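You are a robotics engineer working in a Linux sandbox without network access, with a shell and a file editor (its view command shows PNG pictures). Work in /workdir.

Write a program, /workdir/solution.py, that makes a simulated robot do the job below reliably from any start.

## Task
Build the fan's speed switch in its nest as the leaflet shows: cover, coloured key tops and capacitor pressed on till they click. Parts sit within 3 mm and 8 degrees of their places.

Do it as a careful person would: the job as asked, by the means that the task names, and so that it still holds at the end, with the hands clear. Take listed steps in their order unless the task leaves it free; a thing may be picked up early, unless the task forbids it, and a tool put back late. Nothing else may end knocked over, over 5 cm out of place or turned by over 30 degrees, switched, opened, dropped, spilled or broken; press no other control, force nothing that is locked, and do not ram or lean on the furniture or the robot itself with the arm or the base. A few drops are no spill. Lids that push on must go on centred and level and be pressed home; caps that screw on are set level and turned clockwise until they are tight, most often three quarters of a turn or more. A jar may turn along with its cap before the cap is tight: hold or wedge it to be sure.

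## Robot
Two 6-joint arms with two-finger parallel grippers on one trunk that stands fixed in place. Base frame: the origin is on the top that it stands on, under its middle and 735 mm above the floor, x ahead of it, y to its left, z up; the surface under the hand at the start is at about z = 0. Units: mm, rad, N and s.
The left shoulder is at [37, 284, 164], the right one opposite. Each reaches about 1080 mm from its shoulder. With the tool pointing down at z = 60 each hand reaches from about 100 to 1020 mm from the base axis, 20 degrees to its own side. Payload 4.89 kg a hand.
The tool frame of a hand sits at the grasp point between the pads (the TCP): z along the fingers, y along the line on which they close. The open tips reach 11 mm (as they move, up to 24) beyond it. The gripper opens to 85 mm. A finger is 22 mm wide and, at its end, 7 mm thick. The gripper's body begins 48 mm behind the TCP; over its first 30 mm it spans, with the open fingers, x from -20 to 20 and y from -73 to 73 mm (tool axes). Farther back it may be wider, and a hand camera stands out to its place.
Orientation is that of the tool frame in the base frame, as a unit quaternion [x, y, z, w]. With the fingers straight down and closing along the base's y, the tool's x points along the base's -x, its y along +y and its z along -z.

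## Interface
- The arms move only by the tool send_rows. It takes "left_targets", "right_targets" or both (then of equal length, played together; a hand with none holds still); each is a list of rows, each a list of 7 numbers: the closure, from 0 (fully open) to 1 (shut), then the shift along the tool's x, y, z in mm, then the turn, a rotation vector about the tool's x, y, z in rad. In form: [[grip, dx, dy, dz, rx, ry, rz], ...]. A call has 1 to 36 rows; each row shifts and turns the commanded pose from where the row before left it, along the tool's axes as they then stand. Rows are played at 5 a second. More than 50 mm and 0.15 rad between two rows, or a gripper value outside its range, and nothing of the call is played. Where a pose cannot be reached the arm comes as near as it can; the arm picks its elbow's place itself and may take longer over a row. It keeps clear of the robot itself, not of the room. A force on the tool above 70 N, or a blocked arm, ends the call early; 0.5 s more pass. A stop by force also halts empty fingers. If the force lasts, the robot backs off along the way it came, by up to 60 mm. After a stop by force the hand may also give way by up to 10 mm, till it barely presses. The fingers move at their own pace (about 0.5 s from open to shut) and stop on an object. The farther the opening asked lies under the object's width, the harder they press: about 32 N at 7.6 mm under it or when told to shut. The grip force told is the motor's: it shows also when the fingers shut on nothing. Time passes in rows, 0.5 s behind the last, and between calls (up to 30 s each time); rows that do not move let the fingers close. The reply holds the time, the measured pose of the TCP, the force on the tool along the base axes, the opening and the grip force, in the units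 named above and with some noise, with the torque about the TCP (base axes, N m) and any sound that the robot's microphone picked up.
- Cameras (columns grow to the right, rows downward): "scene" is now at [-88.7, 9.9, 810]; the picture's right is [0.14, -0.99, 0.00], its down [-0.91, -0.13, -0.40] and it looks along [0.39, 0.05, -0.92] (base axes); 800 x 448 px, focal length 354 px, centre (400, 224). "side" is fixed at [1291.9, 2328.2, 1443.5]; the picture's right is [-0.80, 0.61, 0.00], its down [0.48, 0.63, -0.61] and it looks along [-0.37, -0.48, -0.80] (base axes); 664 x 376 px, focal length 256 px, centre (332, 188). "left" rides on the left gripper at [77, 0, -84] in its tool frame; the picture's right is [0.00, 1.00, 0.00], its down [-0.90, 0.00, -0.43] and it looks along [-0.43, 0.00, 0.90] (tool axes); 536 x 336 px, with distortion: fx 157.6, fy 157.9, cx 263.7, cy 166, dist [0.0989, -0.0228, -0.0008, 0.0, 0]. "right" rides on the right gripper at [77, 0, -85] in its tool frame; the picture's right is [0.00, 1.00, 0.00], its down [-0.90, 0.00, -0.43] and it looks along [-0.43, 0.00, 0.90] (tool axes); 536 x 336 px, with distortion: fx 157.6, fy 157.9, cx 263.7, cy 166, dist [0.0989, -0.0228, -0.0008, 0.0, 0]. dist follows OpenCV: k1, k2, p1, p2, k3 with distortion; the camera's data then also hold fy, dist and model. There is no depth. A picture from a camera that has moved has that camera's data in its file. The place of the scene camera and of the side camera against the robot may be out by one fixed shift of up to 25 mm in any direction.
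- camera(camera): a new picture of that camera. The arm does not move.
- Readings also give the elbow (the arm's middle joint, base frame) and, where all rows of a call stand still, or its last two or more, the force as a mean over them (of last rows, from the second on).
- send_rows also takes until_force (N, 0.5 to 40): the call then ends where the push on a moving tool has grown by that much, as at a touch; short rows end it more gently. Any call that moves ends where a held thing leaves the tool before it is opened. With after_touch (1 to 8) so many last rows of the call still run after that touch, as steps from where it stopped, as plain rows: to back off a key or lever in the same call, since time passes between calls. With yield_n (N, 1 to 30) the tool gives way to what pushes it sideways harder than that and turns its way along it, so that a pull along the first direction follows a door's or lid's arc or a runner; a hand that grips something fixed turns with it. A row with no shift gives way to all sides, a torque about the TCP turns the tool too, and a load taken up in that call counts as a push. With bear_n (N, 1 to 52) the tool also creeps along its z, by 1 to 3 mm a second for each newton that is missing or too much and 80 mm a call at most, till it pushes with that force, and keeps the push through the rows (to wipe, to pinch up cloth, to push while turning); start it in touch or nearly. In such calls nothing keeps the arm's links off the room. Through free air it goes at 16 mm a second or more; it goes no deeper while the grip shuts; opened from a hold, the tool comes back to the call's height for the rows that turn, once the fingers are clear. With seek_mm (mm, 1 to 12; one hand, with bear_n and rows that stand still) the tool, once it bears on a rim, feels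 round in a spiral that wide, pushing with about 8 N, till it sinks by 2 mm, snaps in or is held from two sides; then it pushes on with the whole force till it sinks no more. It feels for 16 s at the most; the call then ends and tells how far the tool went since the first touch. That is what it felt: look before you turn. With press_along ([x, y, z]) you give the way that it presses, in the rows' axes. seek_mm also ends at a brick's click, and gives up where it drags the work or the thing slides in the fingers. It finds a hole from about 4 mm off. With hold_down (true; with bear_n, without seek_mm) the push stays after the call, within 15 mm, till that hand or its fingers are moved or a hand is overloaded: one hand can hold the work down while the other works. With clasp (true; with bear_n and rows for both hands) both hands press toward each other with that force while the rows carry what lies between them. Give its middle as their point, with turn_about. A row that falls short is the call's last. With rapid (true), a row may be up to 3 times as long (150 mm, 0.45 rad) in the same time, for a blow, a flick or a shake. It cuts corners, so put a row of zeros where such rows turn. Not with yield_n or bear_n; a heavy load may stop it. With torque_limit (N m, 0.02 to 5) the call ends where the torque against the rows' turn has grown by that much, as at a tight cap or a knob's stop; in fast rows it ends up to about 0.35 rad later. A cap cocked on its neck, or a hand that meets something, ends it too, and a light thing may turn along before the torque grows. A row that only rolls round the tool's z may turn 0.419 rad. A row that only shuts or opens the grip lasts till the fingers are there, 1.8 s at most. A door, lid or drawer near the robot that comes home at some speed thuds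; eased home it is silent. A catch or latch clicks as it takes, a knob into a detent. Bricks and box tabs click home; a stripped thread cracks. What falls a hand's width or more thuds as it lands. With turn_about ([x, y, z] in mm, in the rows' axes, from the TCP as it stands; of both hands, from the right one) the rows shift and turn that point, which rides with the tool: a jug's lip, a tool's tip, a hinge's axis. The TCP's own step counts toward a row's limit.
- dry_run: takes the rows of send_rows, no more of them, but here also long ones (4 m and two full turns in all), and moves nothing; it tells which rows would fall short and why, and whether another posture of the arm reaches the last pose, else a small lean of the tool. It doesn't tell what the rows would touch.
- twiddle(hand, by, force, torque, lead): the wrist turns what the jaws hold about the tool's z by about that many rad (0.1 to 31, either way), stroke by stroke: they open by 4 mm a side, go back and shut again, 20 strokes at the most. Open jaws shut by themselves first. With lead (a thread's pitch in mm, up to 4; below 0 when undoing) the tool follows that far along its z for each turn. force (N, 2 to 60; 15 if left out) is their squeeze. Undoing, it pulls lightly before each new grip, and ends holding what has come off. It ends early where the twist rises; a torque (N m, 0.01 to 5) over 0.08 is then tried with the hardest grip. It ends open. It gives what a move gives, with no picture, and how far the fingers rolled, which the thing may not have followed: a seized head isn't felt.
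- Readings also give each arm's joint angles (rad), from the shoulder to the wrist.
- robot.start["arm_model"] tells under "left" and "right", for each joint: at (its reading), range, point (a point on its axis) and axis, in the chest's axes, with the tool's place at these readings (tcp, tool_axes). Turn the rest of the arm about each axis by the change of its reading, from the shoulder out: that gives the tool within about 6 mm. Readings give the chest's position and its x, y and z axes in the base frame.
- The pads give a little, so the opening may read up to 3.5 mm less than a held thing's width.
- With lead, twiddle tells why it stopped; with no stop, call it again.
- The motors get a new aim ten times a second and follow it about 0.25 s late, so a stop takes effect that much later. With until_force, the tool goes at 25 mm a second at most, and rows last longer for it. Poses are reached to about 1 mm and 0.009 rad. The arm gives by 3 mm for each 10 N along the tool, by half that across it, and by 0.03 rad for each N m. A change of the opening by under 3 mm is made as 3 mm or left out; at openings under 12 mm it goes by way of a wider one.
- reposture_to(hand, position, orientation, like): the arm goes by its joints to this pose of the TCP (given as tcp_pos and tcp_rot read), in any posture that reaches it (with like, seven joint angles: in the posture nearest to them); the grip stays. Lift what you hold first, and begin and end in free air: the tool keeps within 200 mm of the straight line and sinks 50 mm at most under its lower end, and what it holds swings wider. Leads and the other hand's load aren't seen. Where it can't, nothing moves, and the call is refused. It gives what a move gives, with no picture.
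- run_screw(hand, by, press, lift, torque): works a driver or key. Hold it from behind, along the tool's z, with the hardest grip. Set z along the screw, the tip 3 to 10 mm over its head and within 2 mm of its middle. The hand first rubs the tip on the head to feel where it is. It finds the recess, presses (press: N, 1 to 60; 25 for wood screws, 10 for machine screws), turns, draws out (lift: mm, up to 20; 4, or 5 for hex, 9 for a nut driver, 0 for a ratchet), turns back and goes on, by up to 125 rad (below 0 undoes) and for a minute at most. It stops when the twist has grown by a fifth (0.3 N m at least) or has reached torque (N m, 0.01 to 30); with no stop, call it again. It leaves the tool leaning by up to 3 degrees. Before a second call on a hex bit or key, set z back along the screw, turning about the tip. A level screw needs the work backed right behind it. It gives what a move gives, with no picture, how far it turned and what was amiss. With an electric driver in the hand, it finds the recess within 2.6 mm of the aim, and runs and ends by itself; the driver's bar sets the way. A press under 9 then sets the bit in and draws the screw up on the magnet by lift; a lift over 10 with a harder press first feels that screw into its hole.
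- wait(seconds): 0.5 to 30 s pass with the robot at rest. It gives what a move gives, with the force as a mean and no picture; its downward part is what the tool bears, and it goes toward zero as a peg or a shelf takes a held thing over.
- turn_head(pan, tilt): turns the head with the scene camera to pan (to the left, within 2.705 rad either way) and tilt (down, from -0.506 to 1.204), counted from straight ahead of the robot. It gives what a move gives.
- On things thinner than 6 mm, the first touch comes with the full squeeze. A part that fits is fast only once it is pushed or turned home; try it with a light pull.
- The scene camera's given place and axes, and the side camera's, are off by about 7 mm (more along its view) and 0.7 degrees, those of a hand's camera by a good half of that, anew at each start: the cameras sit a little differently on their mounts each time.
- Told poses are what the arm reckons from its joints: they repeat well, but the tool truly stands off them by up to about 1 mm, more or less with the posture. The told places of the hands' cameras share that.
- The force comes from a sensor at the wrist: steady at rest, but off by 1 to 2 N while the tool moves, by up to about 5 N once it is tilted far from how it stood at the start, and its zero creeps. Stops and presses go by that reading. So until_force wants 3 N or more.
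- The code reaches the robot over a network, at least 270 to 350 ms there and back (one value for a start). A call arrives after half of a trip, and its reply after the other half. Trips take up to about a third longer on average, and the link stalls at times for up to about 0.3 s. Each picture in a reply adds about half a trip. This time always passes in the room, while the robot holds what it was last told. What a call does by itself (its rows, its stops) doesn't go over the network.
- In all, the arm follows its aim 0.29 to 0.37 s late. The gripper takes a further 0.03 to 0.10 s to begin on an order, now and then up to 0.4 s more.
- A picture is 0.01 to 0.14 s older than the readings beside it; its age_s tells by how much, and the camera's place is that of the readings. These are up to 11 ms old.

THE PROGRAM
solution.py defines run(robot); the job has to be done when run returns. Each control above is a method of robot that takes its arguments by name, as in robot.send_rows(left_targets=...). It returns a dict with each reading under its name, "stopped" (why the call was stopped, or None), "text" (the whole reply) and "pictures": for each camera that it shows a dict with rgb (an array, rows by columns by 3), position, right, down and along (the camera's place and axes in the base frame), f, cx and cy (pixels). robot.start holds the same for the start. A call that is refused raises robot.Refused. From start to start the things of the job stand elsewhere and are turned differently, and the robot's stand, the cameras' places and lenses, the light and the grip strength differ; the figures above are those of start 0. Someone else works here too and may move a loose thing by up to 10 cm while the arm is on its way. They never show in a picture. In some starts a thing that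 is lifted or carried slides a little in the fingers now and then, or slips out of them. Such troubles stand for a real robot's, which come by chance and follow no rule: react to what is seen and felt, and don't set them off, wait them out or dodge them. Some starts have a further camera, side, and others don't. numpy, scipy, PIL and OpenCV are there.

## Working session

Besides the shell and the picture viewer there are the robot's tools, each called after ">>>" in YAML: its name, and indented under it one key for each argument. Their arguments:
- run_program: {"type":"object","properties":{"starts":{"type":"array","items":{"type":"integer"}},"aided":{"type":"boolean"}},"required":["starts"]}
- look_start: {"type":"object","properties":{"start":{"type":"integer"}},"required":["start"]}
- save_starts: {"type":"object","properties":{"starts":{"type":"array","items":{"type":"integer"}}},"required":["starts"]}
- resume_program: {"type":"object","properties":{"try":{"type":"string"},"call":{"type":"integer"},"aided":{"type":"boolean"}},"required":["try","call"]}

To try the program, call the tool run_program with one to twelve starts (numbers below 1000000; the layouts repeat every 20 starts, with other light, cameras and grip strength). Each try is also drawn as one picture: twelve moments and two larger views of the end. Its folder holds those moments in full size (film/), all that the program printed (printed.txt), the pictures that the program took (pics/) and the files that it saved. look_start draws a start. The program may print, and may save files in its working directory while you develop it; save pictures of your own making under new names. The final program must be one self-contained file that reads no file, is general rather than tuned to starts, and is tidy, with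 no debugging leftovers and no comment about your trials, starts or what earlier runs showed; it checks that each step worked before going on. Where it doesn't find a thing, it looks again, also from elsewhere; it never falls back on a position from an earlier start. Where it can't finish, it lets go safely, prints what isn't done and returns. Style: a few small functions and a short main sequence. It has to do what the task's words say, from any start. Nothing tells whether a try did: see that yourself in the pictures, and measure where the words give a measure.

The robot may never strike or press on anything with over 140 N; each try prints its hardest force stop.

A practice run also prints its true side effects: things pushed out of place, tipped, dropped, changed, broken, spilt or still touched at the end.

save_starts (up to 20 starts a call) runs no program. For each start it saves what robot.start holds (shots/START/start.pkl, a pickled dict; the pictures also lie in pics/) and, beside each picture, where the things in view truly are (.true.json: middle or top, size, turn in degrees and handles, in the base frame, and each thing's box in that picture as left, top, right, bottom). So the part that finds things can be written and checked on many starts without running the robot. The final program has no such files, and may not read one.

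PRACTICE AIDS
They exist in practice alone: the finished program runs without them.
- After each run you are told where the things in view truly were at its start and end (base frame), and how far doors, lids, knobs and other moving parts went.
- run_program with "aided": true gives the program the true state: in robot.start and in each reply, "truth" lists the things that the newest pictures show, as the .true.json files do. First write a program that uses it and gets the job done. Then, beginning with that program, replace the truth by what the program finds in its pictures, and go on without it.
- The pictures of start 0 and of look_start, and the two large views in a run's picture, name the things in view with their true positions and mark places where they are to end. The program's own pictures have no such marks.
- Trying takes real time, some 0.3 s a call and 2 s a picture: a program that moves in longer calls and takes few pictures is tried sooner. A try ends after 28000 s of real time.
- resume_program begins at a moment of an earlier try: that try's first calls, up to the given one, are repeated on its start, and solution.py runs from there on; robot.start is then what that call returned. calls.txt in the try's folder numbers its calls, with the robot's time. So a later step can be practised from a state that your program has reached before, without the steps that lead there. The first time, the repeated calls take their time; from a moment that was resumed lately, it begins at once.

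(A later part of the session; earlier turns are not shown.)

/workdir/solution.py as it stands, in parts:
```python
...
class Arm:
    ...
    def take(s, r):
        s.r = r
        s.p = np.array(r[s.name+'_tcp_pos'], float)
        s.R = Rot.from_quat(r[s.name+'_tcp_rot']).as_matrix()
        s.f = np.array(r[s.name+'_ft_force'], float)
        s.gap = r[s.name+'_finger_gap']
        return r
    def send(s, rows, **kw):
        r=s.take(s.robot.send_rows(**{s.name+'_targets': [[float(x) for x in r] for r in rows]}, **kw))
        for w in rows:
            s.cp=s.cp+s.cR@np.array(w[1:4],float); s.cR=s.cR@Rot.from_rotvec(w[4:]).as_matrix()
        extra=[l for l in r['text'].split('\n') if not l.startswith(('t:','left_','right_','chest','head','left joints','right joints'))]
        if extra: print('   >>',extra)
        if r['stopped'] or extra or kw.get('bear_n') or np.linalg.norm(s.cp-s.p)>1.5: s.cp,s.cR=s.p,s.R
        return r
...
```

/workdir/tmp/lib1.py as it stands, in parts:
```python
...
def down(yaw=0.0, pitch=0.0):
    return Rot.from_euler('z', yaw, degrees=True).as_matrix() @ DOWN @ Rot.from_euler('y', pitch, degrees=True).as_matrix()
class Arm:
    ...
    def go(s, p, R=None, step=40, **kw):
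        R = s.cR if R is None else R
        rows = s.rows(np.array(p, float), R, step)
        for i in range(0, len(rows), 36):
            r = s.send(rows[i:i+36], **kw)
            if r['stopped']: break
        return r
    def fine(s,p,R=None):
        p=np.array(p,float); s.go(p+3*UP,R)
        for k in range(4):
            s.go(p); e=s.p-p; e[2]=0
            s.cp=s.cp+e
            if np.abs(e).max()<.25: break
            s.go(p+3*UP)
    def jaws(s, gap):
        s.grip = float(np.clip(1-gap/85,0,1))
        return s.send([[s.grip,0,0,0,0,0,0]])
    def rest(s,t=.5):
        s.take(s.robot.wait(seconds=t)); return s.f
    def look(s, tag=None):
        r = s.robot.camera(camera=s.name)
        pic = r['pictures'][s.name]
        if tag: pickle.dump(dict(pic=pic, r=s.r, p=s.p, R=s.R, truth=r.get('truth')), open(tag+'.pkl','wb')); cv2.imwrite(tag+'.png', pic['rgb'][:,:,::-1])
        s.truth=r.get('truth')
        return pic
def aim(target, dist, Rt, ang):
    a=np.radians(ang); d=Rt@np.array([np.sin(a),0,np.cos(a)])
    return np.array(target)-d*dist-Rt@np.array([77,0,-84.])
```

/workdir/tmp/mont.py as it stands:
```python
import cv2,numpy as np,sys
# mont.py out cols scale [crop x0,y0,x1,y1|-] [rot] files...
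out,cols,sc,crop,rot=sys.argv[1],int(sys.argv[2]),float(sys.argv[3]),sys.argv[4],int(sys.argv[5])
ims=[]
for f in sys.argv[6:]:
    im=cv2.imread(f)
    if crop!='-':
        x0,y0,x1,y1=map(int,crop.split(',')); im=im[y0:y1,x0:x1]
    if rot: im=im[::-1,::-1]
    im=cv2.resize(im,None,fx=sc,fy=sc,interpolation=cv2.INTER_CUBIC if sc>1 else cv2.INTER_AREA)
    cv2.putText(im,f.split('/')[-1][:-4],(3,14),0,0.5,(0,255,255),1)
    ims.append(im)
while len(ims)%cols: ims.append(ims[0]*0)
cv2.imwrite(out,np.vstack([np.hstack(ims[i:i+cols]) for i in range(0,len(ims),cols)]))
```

View /workdir/tmp/a.png

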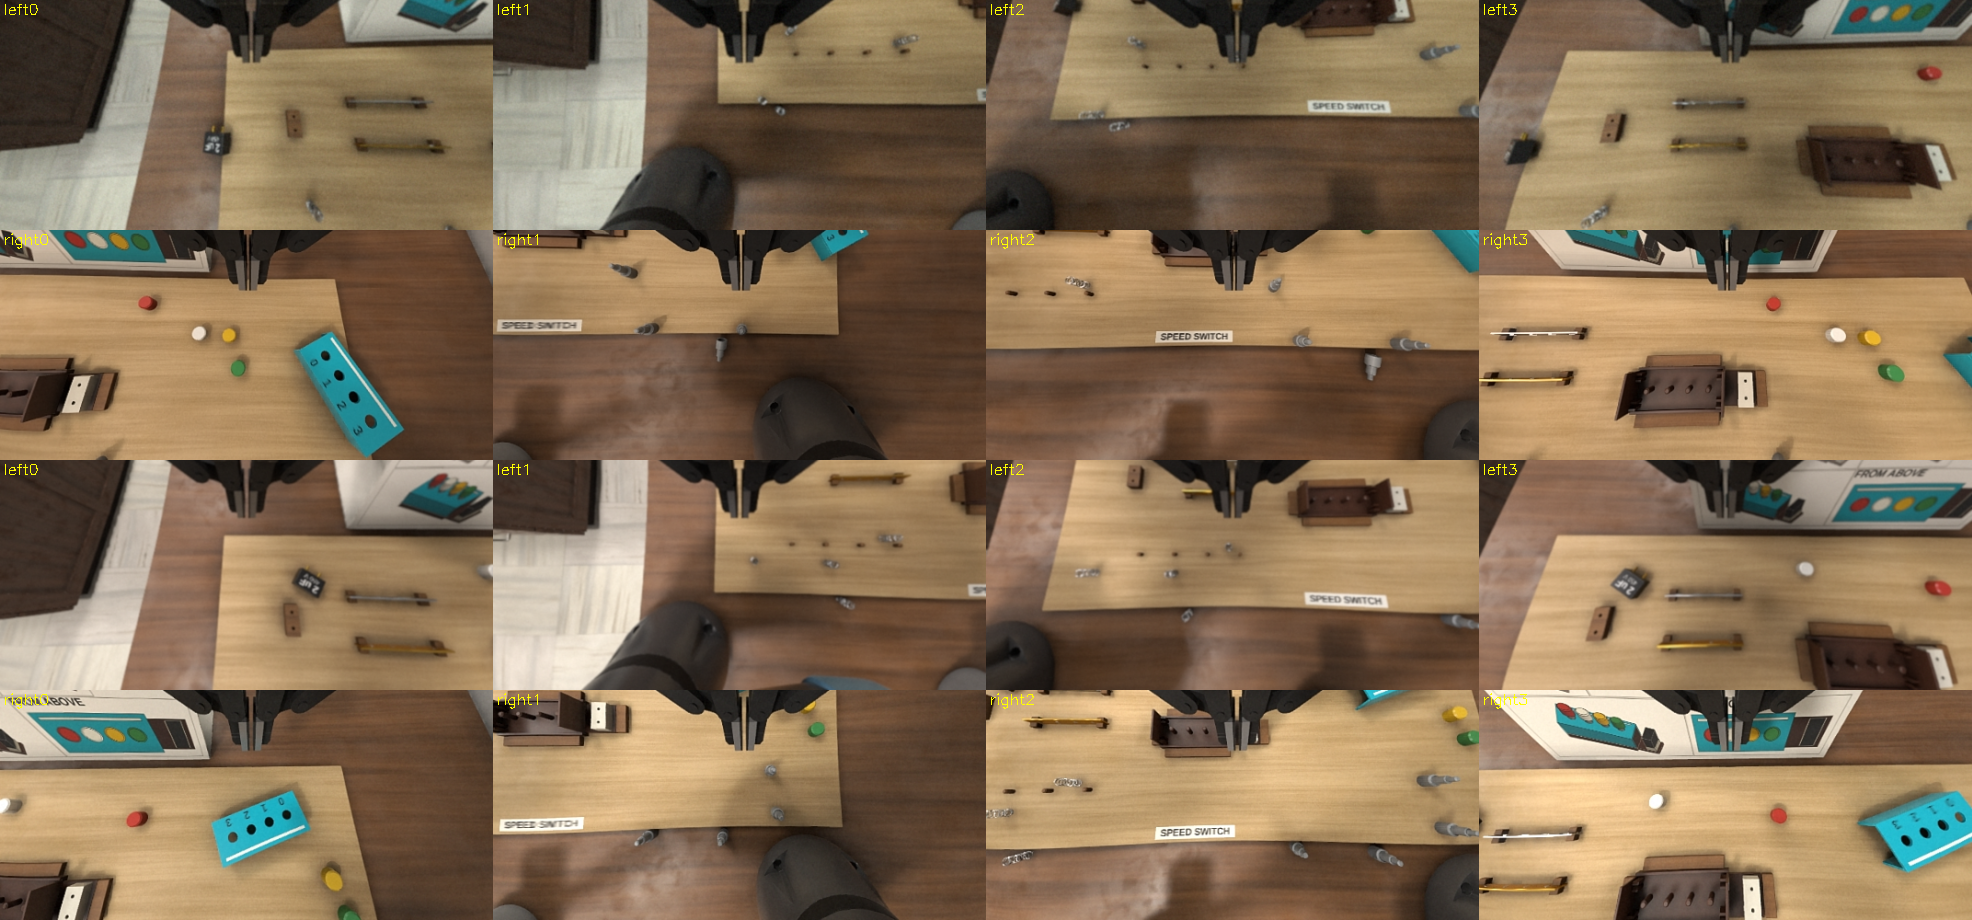

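```bash
cd /workdir
cat tmp/lib1.py > tmp/aid.py; cat >> tmp/aid.py <<'E'
H=np.array([360,50,0.])
def st(a,tag): print(tag,a.p,'F',a.rest(),'gap',a.gap)
def truth(a,names):
    a.look(); print('   truth',[(t['name'][:12],t['centre'],t['yaw'],t['tilt']) for t in a.truth if any(n in t['name'] for n in names) and abs(t['centre'][0]-H[0])<40 and abs(t['centre'][1]-H[1])<110])
def pick(a,pt,T,gap,depth,grip=0):
    p=np.array(pt,float)-T[:,2]*depth
    a.go([a.cp[0],a.cp[1],max(a.cp[2],100)]); a.go([p[0],p[1],100],T); a.jaws(gap); a.fine(p+[0,0,20]); a.go(p); r=a.jaws(grip); print('picked',a.gap,r[a.name+'_finger_force'],a.f); a.go([p[0],p[1],100])
def insert(a,p,T,above,tag,force=4,extra=1.0):
    p=np.array(p,float); a.go([p[0],p[1],100],T); a.fine(p+[0,0,above]); a.look(tag+'_hover'); f0=a.rest()
    for dx,dy in [(0,0),(.8,0),(0,.8),(-.8,0),(0,-.8),(.8,.8),(-.8,.8),(-.8,-.8),(.8,-.8)]:
        if dx or dy: a.fine(p+[dx,dy,above])
        r=a.go(p+[dx,dy,-extra],step=1.5,until_force=force); print(tag,(dx,dy),'left',(a.p-p),'F',a.rest()-f0)
        if a.p[2]-p[2]<2: break
def release(a,gap):
    a.jaws(gap); a.go([a.cp[0],a.cp[1],a.cp[2]+25],step=8); a.go([a.cp[0],a.cp[1],100])
def park(a): a.go([a.cp[0],a.cp[1],max(a.cp[2],120)]); a.go([400,380 if a.name=='left' else -380,250],down())
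def stage(a,xy,z,depth,gap,to):
    s=1 if a.name=='left' else -1
    az=np.degrees(np.arctan2(xy[1]-420*s,xy[0]-60)); T=down(az,20)
    pick(a,[*xy,z],T,gap,depth); T=down(0,20); p=np.array([*to,z])-T[:,2]*depth
    a.go([p[0],p[1],100],T); a.fine(p+[0,0,5]); a.go(p); release(a,gap)
E
cat tmp/aid.py > solution.py; cat >> solution.py <<'E'
def run(robot):
    L, R = Arm(robot,'left'), Arm(robot,'right')
    for a,s in ((L,1),(R,-1)):
        a.go([a.p[0],a.p[1],max(a.p[2],330)]); a.go([400,s*380,300],down())
    T=down(-90)
    for x,dx in ((375,-14.5),(430,14.5)):
        pick(L,[x,240,19],T,16,24.4); insert(L,H+[dx,0,23+24.4],T,14,f'strip{x}'); release(L,7); truth(L,['strip','bar'])
    for i,xy in enumerate([(297,-25),(252,372),(221,302),(222,275)]):
        if i: stage(L,xy,31,19,24,(290,30)); xy=(290,30)
        pick(L,[*xy,28],T,24,24.3); insert(L,H+[0,36-24*i,32+24.3],T,17,f'spring{i}'); release(L,16); truth(L,['spring'])
    park(L); T=down(90)
    for i,xy in enumerate([(294,-164),(307,-119),(223,-157),(271,-232)]):
        pick(R,[*xy,29],T,24,24.3); insert(R,H+[0,36-24*i,30+17+24.3],T,13,f'plunger{i}'); release(R,16); truth(R,['plunger','spring'])
    R.go(aim(H+[0,0,40],130,down(0,-35),-10),down(0,-35)); R.look('side')
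E
```

```text
(no output)
```

>>> run_program:
  starts: [16]
  aided: true

```text
start 16: the program ran to its end; ended at 478 s after 364 calls; force stops 0; side effects: none; picture: runs/009_start16/film.png
truly, at the start (base frame, mm): latch bar middle [430.0, 240.0, 19.0], turned -90.0 degrees; contact strip middle [375.0, 240.0, 19.0], turned -90.0 degrees; key plunger middle [307.0, -119.0, 29.0], turned 167.0 degrees; red key top middle [375.0, -120.0, 19.0], turned 35.0 degrees; white key top middle [460.0, 86.0, 19.0], turned 102.0 degrees; yellow key top middle [356.0, -253.0, 19.0], turned 73.0 degrees; green key top middle [354.0, -305.0, 19.0], turned -150.0 degrees; switch cover middle [455.0, -251.0, 25.0], turned -162.0 degrees; run capacitor middle [321.0, 235.0, 20.0], turned 35.0 degrees; speed switch leaflet middle [636.0, 41.0, 133.0], turned -90.0 degrees; switch housing middle [360.0, 30.0, 29.0], turned -90.0 degrees; speed switch board middle [360.0, 50.0, 11.0], turned -90.0 degrees
truly, at the end (base frame, mm): latch bar middle [374.0, 50.0, 24.0], turned -90.0 degrees; contact strip middle [346.0, 50.0, 24.0], turned -90.0 degrees; key spring middle [361.0, 62.0, 29.0], turned 110.0 degrees; key plunger middle [360.0, 86.0, 48.0], turned -38.0 degrees; key spring middle [360.0, 38.0, 29.0], turned 28.0 degrees; key plunger middle [360.0, 62.0, 48.0], turned 167.0 degrees; key spring middle [361.0, 86.0, 29.0], turned 0.0 degrees; key plunger middle [360.0, 38.0, 48.0], turned -58.0 degrees; key spring middle [360.0, 14.0, 29.0], turned -161.0 degrees; key plunger middle [360.0, 13.0, 48.0], turned 11.0 degrees; red key top middle [375.0, -120.0, 19.0], turned 35.0 degrees; white key top middle [460.0, 86.0, 19.0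], turned 102.0 degrees; yellow key top middle [356.0, -253.0, 19.0], turned 73.0 degrees; switch cover middle [455.0, -251.0, 25.0], turned -162.0 degrees; run capacitor middle [321.0, 235.0, 20.0], turned 33.0 degrees; switch housing middle [360.0, 30.0, 29.0], turned -90.0 degrees
, 0), ('key spring', [361.0, 86.0, 29.0], 0.0, 0)]
picked 10.0 29.5 [ 0.7  0.8 -0.3]
picked 9.6 29.0 [0.  0.3 1.2]
   >> ["stopped in row 14 (left hand): the force on the tool changed by as much as was asked; the commanded pose now lies on the row's line, as far along as the tool got"]
spring3 (0, 0) left [ 0.  -0.2  1.2] F [ 0.3 -0.3  1.2]
   truth [('key spring', [360.0, 62.0, 29.0], 110.0, 0), ('key spring', [360.0, 38.0, 29.0], 28.0, 0), ('key spring', [361.0, 86.0, 29.0], 0.0, 0), ('key spring', [360.0, 14.0, 29.0], -161.0, 0)]
picked 10.0 30.2 [-0.4  0.1  0.3]
plunger0 (0, 0) left [-0.2  0.1  1.3] F [-0.1  0.   2.8]
   truth [('key spring', [360.0, 62.0, 29.0], 110.0, 0), ('key plunger', [360.0, 86.0, 48.0], -38.0, 0), ('key spring', [360.0, 38.0, 29.0], 28.0, 0), ('key spring', [361.0, 86.0, 29.0], 0.0, 0), ('key spring', [360.0, 14.0, 29.0], -161.0, 0)]
picked 10.0 30.0 [0.  0.5 0.7]
   >> ["stopped in row 10 (right hand): the force on the tool changed by as much as was asked; the commanded pose now lies on the row's line, as far along as the tool got"]
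plunger1 (0, 0) left [0.1 0.2 1.1] F [-0.5  0.2  0.7]
   truth [('key spring', [361.0, 62.0, 29.0], 110.0, 0), ('key plunger', [360.0, 86.0, 48.0], -38.0, 0), ('key spring', [360.0, 38.0, 29.0], 28.0, 0), ('key plunger', [360.0, 62.0, 48.0], 167.0, 0), ('key spring', [361.0, 86.0, 29.0], 0.0, 0), ('key spring', [360.0, 14.0, 29.0], -161.0, 0)]
picked 10.0 29.8 [0.1 0.  0.5]
plunger2 (0, 0) left [ 0.  -0.2  0.3] F [ 0.  -0.1  2. ]
   truth [('key spring', [361.0, 62.0, 29.0], 110.0, 0), ('key plunger', [360.0, 86.0, 48.0], -38.0, 0), ('key spring', [360.0, 38.0, 29.0], 28.0, 0), ('key plunger', [360.0, 62.0, 48.0], 167.0, 0), ('key spring', [361.0, 86.0, 29.0], 0.0, 0), ('key plunger', [360.0, 38.0, 48.0], -58.0, 0), ('key spring', [360.0, 14.0, 29.0], -161.0, 0)]
picked 10.0 30.0 [0.3 0.2 0.6]
   >> ["stopped in row 12 (right hand): the force on the tool changed by as much as was asked; the commanded pose now lies on the row's line, as far along as the tool got"]
plunger3 (0, 0) left [-0.3  0.2  1.3] F [-0.2 -0.2  0.8]
   truth [('key spring', [361.0, 62.0, 29.0], 110.0, 0), ('key plunger', [360.0, 86.0, 48.0], -38.0, 0), ('key spring', [360.0, 38.0, 29.0], 28.0, 0), ('key plunger', [360.0, 62.0, 48.0], 167.0, 0), ('key spring', [361.0, 86.0, 29.0], 0.0, 0), ('key plunger', [360.0, 38.0, 48.0], -58.0, 0), ('key spring', [360.0, 14.0, 29.0], -161.0, 0), ('key plunger', [360.0, 13.0, 48.0], 11.0, 0)]
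```

```bash
cd /workdir; grep -v ">>\|truth" runs/009_start16/printed.txt | head -24
cat tmp/aid.py > solution.py; cat >> solution.py <<'E'
def run(robot):
    L, R = Arm(robot,'left'), Arm(robot,'right')
    R.go([340,-50,130],down(0))
    # cover yaw -162 -> -90: +72
    pick(R,[455,-251,28],down(18),70,21); T=down(90)
    R.go([R.cp[0],R.cp[1],115]); R.go([360,50,115],T); p=H+[0,0,22+16+21]; R.fine(p+[0,0,22]); R.look('cover_hover'); f0=R.rest()
    R.go(p+[0,0,-6],step=1.5,until_force=5); st(R,'cover touch'); truth(R,['cover','plunger'])
    for k in range(8):
        r=R.go(R.cp+[0,0,-1.5]); st(R,'press'); 
        if R.f[2]-f0[2]>30: break
    truth(R,['cover','plunger','spring']); R.go(R.p); release(R,70); truth(R,['cover','plunger','spring'])
    for i,xy in enumerate([(375,-120),(460,86),(356,-253),(354,-305)]):
        pick(R,[*xy,15],T,32,24); p=H+[0,36-24*i,65+3+24]
        R.go([R.cp[0],R.cp[1],110]); R.go([p[0],p[1],110]); R.fine(p+[0,0,3]); R.look(f'key{i}_hover'); f0=R.rest()
        R.go(p+[0,0,-14],step=1.5,until_force=4); st(R,'key touch')
        if i<2:
          for k in range(9):
            r=R.go(R.cp+[0,0,-1.5]); st(R,'press'); 
            if R.f[2]-f0[2]>25: break
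        else:
            R.go(R.cp+[0,0,-20],step=1.5,until_force=25); st(R,'pressed')
        R.go(R.p); release(R,26); truth(R,['key top'])
    R.go(aim(H+[0,0,40],130,down(0,-35),-10),down(0,-35)); R.look('side'); truth(R,['key','cover'])
    park(R)
    L.go([400,235,120],down(35)); L.go([321+30,235+20,70]); L.look('cap')
E
```

```text
picked 1.9 23.4 [-0.1  0.3  0.4]
strip375 (0, 0) left [ 0.4 -0.5  0.5] F [0.  0.3 0.9]
picked 1.9 23.7 [ 0.4 -0.3  0.6]
strip430 (0, 0) left [-0.5  0.2  1.7] F [ 0.4 -0.1  0.8]
picked 10.3 30.5 [0.1 0.2 0.6]
spring0 (0, 0) left [-0.2  0.2  0.7] F [ 0.5 -0.4  0.6]
picked 10.0 29.9 [ 0.6 -0.1 -0.3]
picked 10.0 30.0 [0.  0.7 0.2]
spring1 (0, 0) left [0.3 0.2 1.1] F [ 0.1 -0.2  0.9]
picked 10.0 30.4 [ 0.6  0.4 -0.4]
picked 10.0 29.8 [ 0.3 -0.1  0.4]
spring2 (0, 0) left [ 0.1 -0.1  1.2] F [-0.6 -0.3  0.4]
picked 10.0 29.5 [ 0.7  0.8 -0.3]
picked 9.6 29.0 [0.  0.3 1.2]
spring3 (0, 0) left [ 0.  -0.2  1.2] F [ 0.3 -0.3  1.2]
picked 10.0 30.2 [-0.4  0.1  0.3]
plunger0 (0, 0) left [-0.2  0.1  1.3] F [-0.1  0.   2.8]
picked 10.0 30.0 [0.  0.5 0.7]
plunger1 (0, 0) left [0.1 0.2 1.1] F [-0.5  0.2  0.7]
picked 10.0 29.8 [0.1 0.  0.5]
plunger2 (0, 0) left [ 0.  -0.2  0.3] F [ 0.  -0.1  2. ]
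picked 10.0 30.0 [0.3 0.2 0.6]
plunger3 (0, 0) left [-0.3  0.2  1.3] F [-0.2 -0.2  0.8]
```

>>> resume_program:
  try: "009_start16"
  call: 364
  aided: true

```text
start 16: the program ran to its end; ended at 781 s after 230 calls; force stops 0; side effects: none; picture: runs/010_start16/film.png
truly, at the start (base frame, mm): latch bar middle [430.0, 240.0, 19.0], turned -90.0 degrees; contact strip middle [375.0, 240.0, 19.0], turned -90.0 degrees; key plunger middle [307.0, -119.0, 29.0], turned 167.0 degrees; red key top middle [375.0, -120.0, 19.0], turned 35.0 degrees; white key top middle [460.0, 86.0, 19.0], turned 102.0 degrees; yellow key top middle [356.0, -253.0, 19.0], turned 73.0 degrees; green key top middle [354.0, -305.0, 19.0], turned -150.0 degrees; switch cover middle [455.0, -251.0, 25.0], turned -162.0 degrees; run capacitor middle [321.0, 235.0, 20.0], turned 35.0 degrees; speed switch leaflet middle [636.0, 41.0, 133.0], turned -90.0 degrees; switch housing middle [360.0, 30.0, 29.0], turned -90.0 degrees; speed switch board middle [360.0, 50.0, 11.0], turned -90.0 degrees
truly, at the end (base frame, mm): key plunger middle [361.0, 87.0, 48.0], turned -37.0 degrees; key plunger middle [361.0, 14.0, 48.0], turned 6.0 degrees; white key top middle [361.0, 62.0, 64.0], turned 96.0 degrees; yellow key top middle [361.0, 38.0, 64.0], turned 73.0 degrees; green key top middle [361.0, 14.0, 64.0], turned -159.0 degrees; switch cover middle [360.0, 50.0, 35.0], turned -90.0 degrees; run capacitor middle [321.0, 235.0, 20.0], turned 38.0 degrees; speed switch board middle [360.0, 50.0, 11.0], turned -90.0 degrees; switch housing middle [360.0, 30.0, 29.0], turned -90.0 degrees; speed switch leaflet middle [636.0, 41.0, 133.0], turned -90.0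 degrees
 [361.3  87.5  80.5] F [ 0.1  0.  21.9] gap 18.8
press [361.4  87.3  79.9] F [ 0.1  0.8 23.1] gap 18.8
   truth [('red key top', [361.0, 87.0, 64.0], 36.0, 0)]
picked 18.8 29.5 [0.1 0.2 0.2]
   >> ["stopped in row 13 (right hand): the force on the tool changed by as much as was asked; the commanded pose now lies on the row's line, as far along as the tool got"]
key touch [360.9  62.   83.7] F [-0.2  0.6  1.9] gap 18.8
press [360.9  62.   83.3] F [-0.1  0.5  4.5] gap 18.8
   >> ['heard: snap']
press [360.1  62.   82.4] F [0.  1.1 5. ] gap 18.8
press [360.3  62.3  82.2] F [-0.1  0.4  7.4] gap 18.8
press [360.8  62.3  81.9] F [-0.3  0.4 11.7] gap 18.8
press [361.1  62.5  81.7] F [-0.5  0.3 14.3] gap 18.8
press [361.3  62.5  81.6] F [-0.8  0.3 16.3] gap 18.8
press [361.3  62.6  81.3] F [-0.3  0.6 20.6] gap 18.8
press [361.8  62.6  81.1] F [-1.   0.4 22. ] gap 18.8
press [361.8  62.6  79.3] F [-0.2  0.9 20.6] gap 18.4
   truth [('red key top', [361.0, 87.0, 64.0], 36.0, 0), ('white key to', [361.0, 62.0, 64.0], 96.0, 0)]
picked 19.2 30.1 [ 0.2  0.5 -0.1]
   >> ["stopped in row 12 (right hand): the force on the tool changed by as much as was asked; the commanded pose now lies on the row's line, as far along as the tool got"]
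key touch [360.3  38.   84.9] F [0.4 0.3 1.2] gap 19.2
   >> ['heard: snap']
pressed [361.   38.9  74.2] F [ 0.1  0.6 23.3] gap 18.8
   truth [('red key top', [361.0, 87.0, 64.0], 36.0, 0), ('white key to', [361.0, 62.0, 64.0], 96.0, 0), ('yellow key t', [361.0, 38.0, 64.0], 73.0, 0)]
picked 18.8 29.9 [0.  0.3 0.2]
   >> ['heard: snap', "stopped in row 13 (right hand): the force on the tool changed by as much as was asked; the commanded pose now lies on the row's line, as far along as the tool got"]
key touch [359.9  14.4  83.8] F [0.4 0.8 0.4] gap 18.8
pressed [361.7  15.2  74.3] F [-0.7  0.1 21.8] gap 18.4
   truth [('red key top', [361.0, 87.0, 64.0], 36.0, 0), ('white key to', [361.0, 62.0, 64.0], 96.0, 0), ('yellow key t', [361.0, 38.0, 64.0], 73.0, 0), ('green key to', [361.0, 14.0, 64.0], -159.0, 0)]
   truth [('key plunger', [361.0, 87.0, 48.0], -37.0, 0), ('key plunger', [361.0, 62.0, 48.0], 163.0, 0), ('key plunger', [361.0, 38.0, 48.0], -58.0, 0), ('key plunger', [361.0, 14.0, 48.0], 6.0, 0), ('red key top', [361.0, 87.0, 64.0], 36.0, 0), ('white key to', [361.0, 62.0, 64.0], 96.0, 0), ('yellow key t', [361.0, 38.0, 64.0], 73.0, 0), ('green key to', [361.0, 14.0, 64.0], -159.0, 0), ('switch cover', [360.0, 50.0, 35.0], -90.0, 0)]
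```

```bash
cd /workdir; grep -v "stopped in row" runs/010_start16/printed.txt | head -30 | cut -c1-330; R=runs/010_start16; python3 tmp/mont.py tmp/a.png 3 2.2 128,70,408,290 1 $R/cover_hover.png $R/key1_hover.png $R/side.png runs/009_start16/strip430_hover.png runs/009_start16/spring2_hover.png runs/009_start16/plunger2_hover.png
```

```text
picked 49.9 29.1 [0.  0.6 0.1]
cover touch [360.3  50.2  61.1] F [0.2 0.4 1. ] gap 49.9
   truth [('key plunger', [360.0, 86.0, 48.0], -38.0, 0), ('key plunger', [360.0, 62.0, 48.0], 167.0, 0), ('key plunger', [360.0, 38.0, 48.0], -58.0, 0), ('key plunger', [360.0, 14.0, 48.0], 11.0, 0), ('switch cover', [360.0, 50.0, 37.0], -90.0, 0)]
press [360.6  49.7  60.9] F [0.  0.  3.4] gap 49.9
press [360.7  50.   60.8] F [-0.4 -0.2  8. ] gap 49.9
press [360.7  50.2  60.7] F [ 0.5  0.2 10. ] gap 49.9
press [360.9  50.6  60.8] F [-1.8 -1.8 15.3] gap 49.9
press [361.   50.7  60.7] F [-1.3  0.8 17.3] gap 49.9
   >> ['heard: snap']
press [361.   50.6  60.3] F [-2.  -2.8 20.3] gap 49.9
press [360.9  50.4  59.6] F [-4.2 -4.5 22.8] gap 49.9
press [360.9  50.4  59.6] F [-2.  -3.6 24.8] gap 49.9
   truth [('key plunger', [361.0, 86.0, 48.0], -37.0, 0), ('key plunger', [360.0, 62.0, 48.0], 167.0, 0), ('key plunger', [360.0, 38.0, 48.0], -58.0, 0), ('key plunger', [360.0, 14.0, 48.0], 11.0, 0), ('switch cover', [360.0, 50.0, 35.0], -90.0, 0)]
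   truth [('key plunger', [361.0, 86.0, 48.0], -37.0, 0), ('key plunger', [360.0, 62.0, 48.0], 167.0, 0), ('key plunger', [360.0, 38.0, 48.0], -58.0, 0), ('key plunger', [360.0, 14.0, 48.0], 11.0, 0), ('switch cover', [360.0, 50.0, 35.0], -90.0, 0)]
picked 19.2 30.2 [0.4 0.5 0.5]
key touch [360.1  86.1  82.6] F [ 0.1  0.7 -0.4] gap 19.2
press [360.1  86.2  82.2] F [0.  0.9 2.1] gap 19.2
press [360.2  86.1  82.1] F [0.  0.5 5. ] gap 19.2
press [360.2  86.3  81.8] F [0.  0.3 7.4] gap 19.2
press [359.9  86.4  81.6] F [0.  0.6 9.4] gap 19.2
press [360.4  86.5  81.3] F [ 0.1  0.4 13.5] gap 19.2
press [360.7  86.6  81.1] F [ 0.   0.3 16.3] gap 18.8
press [360.9  86.7  80.8] F [-0.2  0.4 18.1] gap 18.8
press [361.3  87.5  80.5] F [ 0.1  0.  21.9] gap 18.8
press [361.4  87.3  79.9] F [ 0.1  0.8 23.1] gap 18.8
   truth [('red key top', [361.0, 87.0, 64.0], 36.0, 0)]
picked 18.8 29.5 [0.1 0.2 0.2]
key touch [360.9  62.   83.7] F [-0.2  0.6  1.9] gap 18.8
press [360.9  62.   83.3] F [-0.1  0.5  4.5] gap 18.8
   >> ['heard: snap']
```

View /workdir/tmp/a.png

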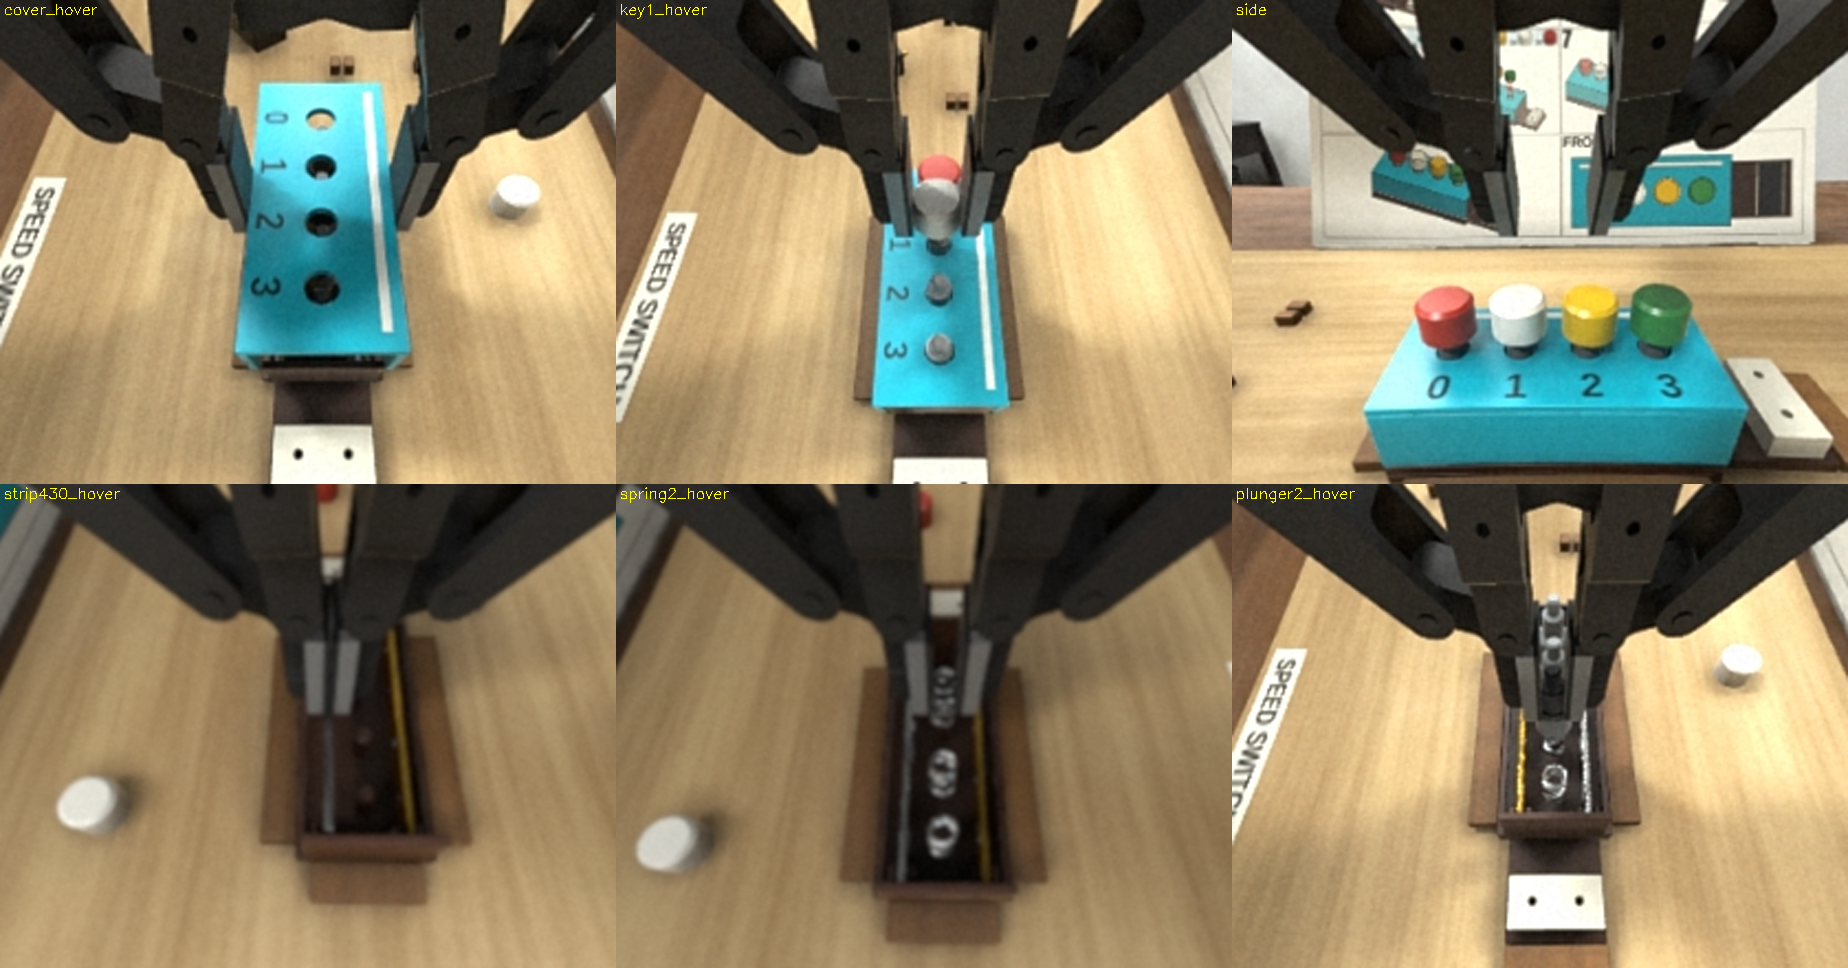

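```bash
cd /workdir
python3 - <<'E'
for r in ['009','010']:
    L=open(f'runs/{r}_start16/calls.txt').read().split('\n')
    print(r,[l.split()[0] for i,l in enumerate(L[:-1]) if 'camera' in l and 'wait' in L[i+1]])
E
cat tmp/aid.py > solution.py; cat >> solution.py <<'E'
def sweep(a,tag,drop,offs,force=4):
    p=a.p.copy(); a.cp=p.copy()
    for ax in (0,1):
        out=[]
        for d in offs:
            q=p.copy(); q[ax]+=d; a.fine(q)
            r=a.take(a.robot.send_rows(**{a.name+'_targets':[[a.grip,0,0,1.5,0,0,0]]*int(drop/1.5)},until_force=force)); out.append(f'{d}:{p[2]-a.p[2]:.1f}'+('*' if 'snap' in r['text'] else ''))
            a.cp[2]=a.p[2]; a.go([a.cp[0],a.cp[1],p[2]])
        print(tag,'xy'[ax],' '.join(out))
    a.fine(p)
def run(robot):
    L, R = Arm(robot,'left'), Arm(robot,'right')
    offs=[0,.6,-.6,1.2,-1.2,1.8,-1.8,2.4,-2.4]
    T=down(-90)
    sweep(L,'strip',12,offs); insert(L,H+[14.3,0,23+24.4],T,14,'s'); release(L,7)
    pick(L,[297,-25,28],T,24,24.3); L.go([360,86,100]); L.fine(H+[0,36,32+24.3+17]); sweep(L,'spring',12,offs); insert(L,H+[0,36,32+24.3],T,17,'s'); release(L,16)
    park(L); T=down(90)
    pick(R,[294,-164,29],T,24,24.3); R.go([360,86,100]); R.fine(H+[0,36,30+17+24.3+14]); sweep(R,'plunger',12,offs); truth(R,['key'])
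E
```

```text
009 ['25', '58', '91', '146', '193', '250', '278', '297', '322', '355']
010 ['25', '58', '91', '146', '193', '250', '278', '297', '322', '355', '380', '433', '486', '539', '576']
```

>>> resume_program:
  try: "009_start16"
  call: 59
  aided: true

```text
start 16: the program ran to its end; ended at 818 s after 592 calls; force stops 0; side effects: ks plunger0 is still touched; picture: runs/011_start16/film.png
truly, at the start (base frame, mm): latch bar middle [430.0, 240.0, 19.0], turned -90.0 degrees; contact strip middle [375.0, 240.0, 19.0], turned -90.0 degrees; key plunger middle [307.0, -119.0, 29.0], turned 167.0 degrees; red key top middle [375.0, -120.0, 19.0], turned 35.0 degrees; white key top middle [460.0, 86.0, 19.0], turned 102.0 degrees; yellow key top middle [356.0, -253.0, 19.0], turned 73.0 degrees; green key top middle [354.0, -305.0, 19.0], turned -150.0 degrees; switch cover middle [455.0, -251.0, 25.0], turned -162.0 degrees; run capacitor middle [321.0, 235.0, 20.0], turned 35.0 degrees; speed switch leaflet middle [636.0, 41.0, 133.0], turned -90.0 degrees; switch housing middle [360.0, 30.0, 29.0], turned -90.0 degrees; speed switch board middle [360.0, 50.0, 11.0], turned -90.0 degrees
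truly, at the end (base frame, mm): latch bar middle [374.0, 51.0, 24.0], turned -90.0 degrees; contact strip middle [345.0, 50.0, 24.0], turned -90.0 degrees; key plunger middle [360.0, 86.0, 60.0], turned -38.0 degrees; key spring middle [360.0, 86.0, 29.0], turned -2.0 degrees; key plunger middle [223.0, -157.0, 29.0], turned -58.0 degrees; red key top middle [375.0, -120.0, 19.0], turned 35.0 degrees; white key top middle [460.0, 86.0, 19.0], turned 102.0 degrees; switch cover middle [455.0, -251.0, 25.0], turned -162.0 degrees; run capacitor middle [321.0, 235.0, 20.0], turned 34.0 degrees; speed switch board middle [360.0, 50.0, 11.0], turned -90.0 degrees; switch housing middle [360.0, 30.0, 29.0], turned -90.0 degrees; speed switch leaflet middle [636.0, 41.0, 133.0], turned -90.0 degrees
strip x 0:11.7 0.6:9.3 -0.6:11.8 1.2:12.0 -1.2:3.2 1.8:12.2 -1.8:3.3 2.4:5.4 -2.4:3.3
strip y 0:9.0 0.6:12.1 -0.6:11.7 1.2:12.2 -1.2:11.8 1.8:4.9 -1.8:-1.2 2.4:0.2 -2.4:-2.2
   >> ["stopped in row 11 (left hand): the force on the tool changed by as much as was asked; the commanded pose now lies on the row's line, as far along as the tool got"]
s (0, 0) left [0.5 0.4 2. ] F [-0.3  0.2  1. ]
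   >> ["stopped in row 13 (left hand): the force on the tool changed by as much as was asked; the commanded pose now lies on the row's line, as far along as the tool got"]
s (0.8, 0) left [0.9 0.2 2.1] F [0.  0.2 0.3]
   >> ["stopped in row 13 (left hand): the force on the tool changed by as much as was asked; the commanded pose now lies on the row's line, as far along as the tool got"]
s (0, 0.8) left [0.2 0.9 1.6] F [0.3 0.1 0.2]
picked 10.3 29.9 [0.8 0.3 0.9]
spring x 0:4.1 0.6:3.9 -0.6:12.0 1.2:3.9 -1.2:11.4 1.8:4.0 -1.8:9.1 2.4:3.9 -2.4:3.9
spring y 0:4.7 0.6:12.6 -0.6:4.3 1.2:9.1 -1.2:4.9 1.8:4.9 -1.8:4.2 2.4:3.9 -2.4:4.0
   >> ["stopped in row 13 (left hand): the force on the tool changed by as much as was asked; the commanded pose now lies on the row's line, as far along as the tool got"]
s (0, 0) left [-0.1  0.3  0.6] F [-0.2  0.2  0.2]
picked 10.0 29.5 [0.1 0.4 0.6]
plunger x 0:11.7 0.6:8.5 -0.6:9.5 1.2:2.5 -1.2:8.6 1.8:2.5 -1.8:2.8 2.4:2.5 -2.4:2.6
plunger y 0:9.0 0.6:11.8 -0.6:2.8 1.2:8.9 -1.2:2.7 1.8:2.8 -1.8:2.6 2.4:2.6 -2.4:2.6
   truth [('key plunger', [360.0, 86.0, 60.0], -38.0, 0), ('key spring', [360.0, 86.0, 29.0], -2.0, 0)]
```

```bash
cd /workdir; grep -v ">>" runs/011_start16/printed.txt | cut -c1-200
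python3 - <<'E'
s=open('solution.py').read(); i=s.index("    T=down(-90)\n    sweep")
open('solution.py','w').write(s[:i]+'''    sweep(R,'cover',19.5,offs+[3,-3])
    R.go(R.cp+[0,0,-26],step=1.5,until_force=24); print(R.r['text'][-300:]); R.go(R.p); release(R,70)
    pick(R,[375,-120,15],down(90),32,24); R.go([375,-120,110]); R.go([360,86,110]); R.fine(H+[0,36,65+3+24+3]); sweep(R,'key',7.5,offs,3)
    R.fine(R.cp+[2.2,-1.5,0]); r=R.send([[1,0,0,0,0,0,0]]*4,bear_n=14,seek_mm=4); print(R.p,R.f); release(R,26); truth(R,['key'])
''')
E
```

```text
strip x 0:11.7 0.6:9.3 -0.6:11.8 1.2:12.0 -1.2:3.2 1.8:12.2 -1.8:3.3 2.4:5.4 -2.4:3.3
strip y 0:9.0 0.6:12.1 -0.6:11.7 1.2:12.2 -1.2:11.8 1.8:4.9 -1.8:-1.2 2.4:0.2 -2.4:-2.2
s (0, 0) left [0.5 0.4 2. ] F [-0.3  0.2  1. ]
s (0.8, 0) left [0.9 0.2 2.1] F [0.  0.2 0.3]
s (0, 0.8) left [0.2 0.9 1.6] F [0.3 0.1 0.2]
picked 10.3 29.9 [0.8 0.3 0.9]
spring x 0:4.1 0.6:3.9 -0.6:12.0 1.2:3.9 -1.2:11.4 1.8:4.0 -1.8:9.1 2.4:3.9 -2.4:3.9
spring y 0:4.7 0.6:12.6 -0.6:4.3 1.2:9.1 -1.2:4.9 1.8:4.9 -1.8:4.2 2.4:3.9 -2.4:4.0
s (0, 0) left [-0.1  0.3  0.6] F [-0.2  0.2  0.2]
picked 10.0 29.5 [0.1 0.4 0.6]
plunger x 0:11.7 0.6:8.5 -0.6:9.5 1.2:2.5 -1.2:8.6 1.8:2.5 -1.8:2.8 2.4:2.5 -2.4:2.6
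plunger y 0:9.0 0.6:11.8 -0.6:2.8 1.2:8.9 -1.2:2.7 1.8:2.8 -1.8:2.6 2.4:2.6 -2.4:2.6
   truth [('key plunger', [360.0, 86.0, 60.0], -38.0, 0), ('key spring', [360.0, 86.0, 29.0], -2.0, 0)]
```

>>> resume_program:
  try: "010_start16"
  call: 381
  aided: true

```text
start 16: the program ran to its end; ended at 998 s after 388 calls; force stops 0; side effects: none; picture: runs/012_start16/film.png
truly, at the start (base frame, mm): latch bar middle [430.0, 240.0, 19.0], turned -90.0 degrees; contact strip middle [375.0, 240.0, 19.0], turned -90.0 degrees; key plunger middle [307.0, -119.0, 29.0], turned 167.0 degrees; red key top middle [375.0, -120.0, 19.0], turned 35.0 degrees; white key top middle [460.0, 86.0, 19.0], turned 102.0 degrees; yellow key top middle [356.0, -253.0, 19.0], turned 73.0 degrees; green key top middle [354.0, -305.0, 19.0], turned -150.0 degrees; switch cover middle [455.0, -251.0, 25.0], turned -162.0 degrees; run capacitor middle [321.0, 235.0, 20.0], turned 35.0 degrees; speed switch leaflet middle [636.0, 41.0, 133.0], turned -90.0 degrees; switch housing middle [360.0, 30.0, 29.0], turned -90.0 degrees; speed switch board middle [360.0, 50.0, 11.0], turned -90.0 degrees
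truly, at the end (base frame, mm): latch bar middle [374.0, 50.0, 24.0], turned -90.0 degrees; contact strip middle [345.0, 50.0, 24.0], turned -90.0 degrees; key plunger middle [360.0, 87.0, 48.0], turned -32.0 degrees; key plunger middle [359.0, 62.0, 48.0], turned 168.0 degrees; key plunger middle [359.0, 38.0, 48.0], turned -58.0 degrees; key plunger middle [359.0, 14.0, 48.0], turned 12.0 degrees; red key top middle [372.0, 83.0, 59.0], turned 89.0 degrees; white key top middle [460.0, 86.0, 19.0], turned 102.0 degrees; switch cover middle [360.0, 51.0, 37.0], turned -90.0 degrees; run capacitor middle [320.0, 235.0, 20.0], turned 38.0 degrees; speed switch board middle [360.0, 50.0, 11.0], turned -90.0 degrees; switch housing middle [360.0, 30.0, 29.0], turned -90.0 degrees; speed switch leaflet middle [636.0, 41.0, 133.0], turned -90.0 degrees
cover x 0:19.3 0.6:16.9 -0.6:18.6 1.2:-2.2 -1.2:3.6 1.8:-0.2 -1.8:2.4 2.4:-0.4 -2.4:1.5 3:-0.2 -3:0.9
cover y 0:-1.4 0.6:-0.9 -0.6:-0.2 1.2:0.0 -1.2:0.1 1.8:10.3 -1.8:10.3 2.4:0.6 -2.4:9.7 3:1.3 -3:9.4
right_finger_force: 29.9
right_joint angles: [0.759, 0.354, 0.0, 1.946, 2.311, 1.569, -0.815]
right_elbow: [161.9, -313.9, 563.0]
right joints allow a turn about the tool's z of: [3.84, -2.094]
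chest position: [-0.0, -0.1, 164.0]
chest axes: [[1.0, 0.0, 0.0001], [0.0, 1.0, 0.0], [-0.0001, 0.0, 1.0]]
picked 19.2 29.8 [-0.5  0.5  0.3]
key x 0:7.5 0.6:7.2 -0.6:4.7 1.2:6.8 -1.2:6.9 1.8:6.4 -1.8:8.0 2.4:4.7 -2.4:3.9
key y 0:8.2 0.6:3.8 -0.6:4.5 1.2:7.4 -1.2:7.7 1.8:4.4 -1.8:7.8 2.4:3.9 -2.4:6.7
   >> ['the right tool went since the first touch: [-1.5, 0.7, -0.1]']
[361.3  86.7  90.4] [-0.1 -0.2  7.6]
   truth [('key plunger', [360.0, 87.0, 48.0], -32.0, 0), ('key plunger', [359.0, 62.0, 48.0], 168.0, 0), ('key plunger', [359.0, 38.0, 48.0], -58.0, 0), ('key plunger', [359.0, 14.0, 48.0], 12.0, 0), ('red key top', [372.0, 83.0, 59.0], 89.0, 90)]
```

```bash
cd /workdir; grep -v ">> \[\"stopped" runs/012_start16/printed.txt | cut -c1-400
```

```text
cover x 0:19.3 0.6:16.9 -0.6:18.6 1.2:-2.2 -1.2:3.6 1.8:-0.2 -1.8:2.4 2.4:-0.4 -2.4:1.5 3:-0.2 -3:0.9
cover y 0:-1.4 0.6:-0.9 -0.6:-0.2 1.2:0.0 -1.2:0.1 1.8:10.3 -1.8:10.3 2.4:0.6 -2.4:9.7 3:1.3 -3:9.4
right_finger_force: 29.9
right_joint angles: [0.759, 0.354, 0.0, 1.946, 2.311, 1.569, -0.815]
right_elbow: [161.9, -313.9, 563.0]
right joints allow a turn about the tool's z of: [3.84, -2.094]
chest position: [-0.0, -0.1, 164.0]
chest axes: [[1.0, 0.0, 0.0001], [0.0, 1.0, 0.0], [-0.0001, 0.0, 1.0]]
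picked 19.2 29.8 [-0.5  0.5  0.3]
key x 0:7.5 0.6:7.2 -0.6:4.7 1.2:6.8 -1.2:6.9 1.8:6.4 -1.8:8.0 2.4:4.7 -2.4:3.9
key y 0:8.2 0.6:3.8 -0.6:4.5 1.2:7.4 -1.2:7.7 1.8:4.4 -1.8:7.8 2.4:3.9 -2.4:6.7
   >> ['the right tool went since the first touch: [-1.5, 0.7, -0.1]']
[361.3  86.7  90.4] [-0.1 -0.2  7.6]
   truth [('key plunger', [360.0, 87.0, 48.0], -32.0, 0), ('key plunger', [359.0, 62.0, 48.0], 168.0, 0), ('key plunger', [359.0, 38.0, 48.0], -58.0, 0), ('key plunger', [359.0, 14.0, 48.0], 12.0, 0), ('red key top', [372.0, 83.0, 59.0], 89.0, 90)]
```

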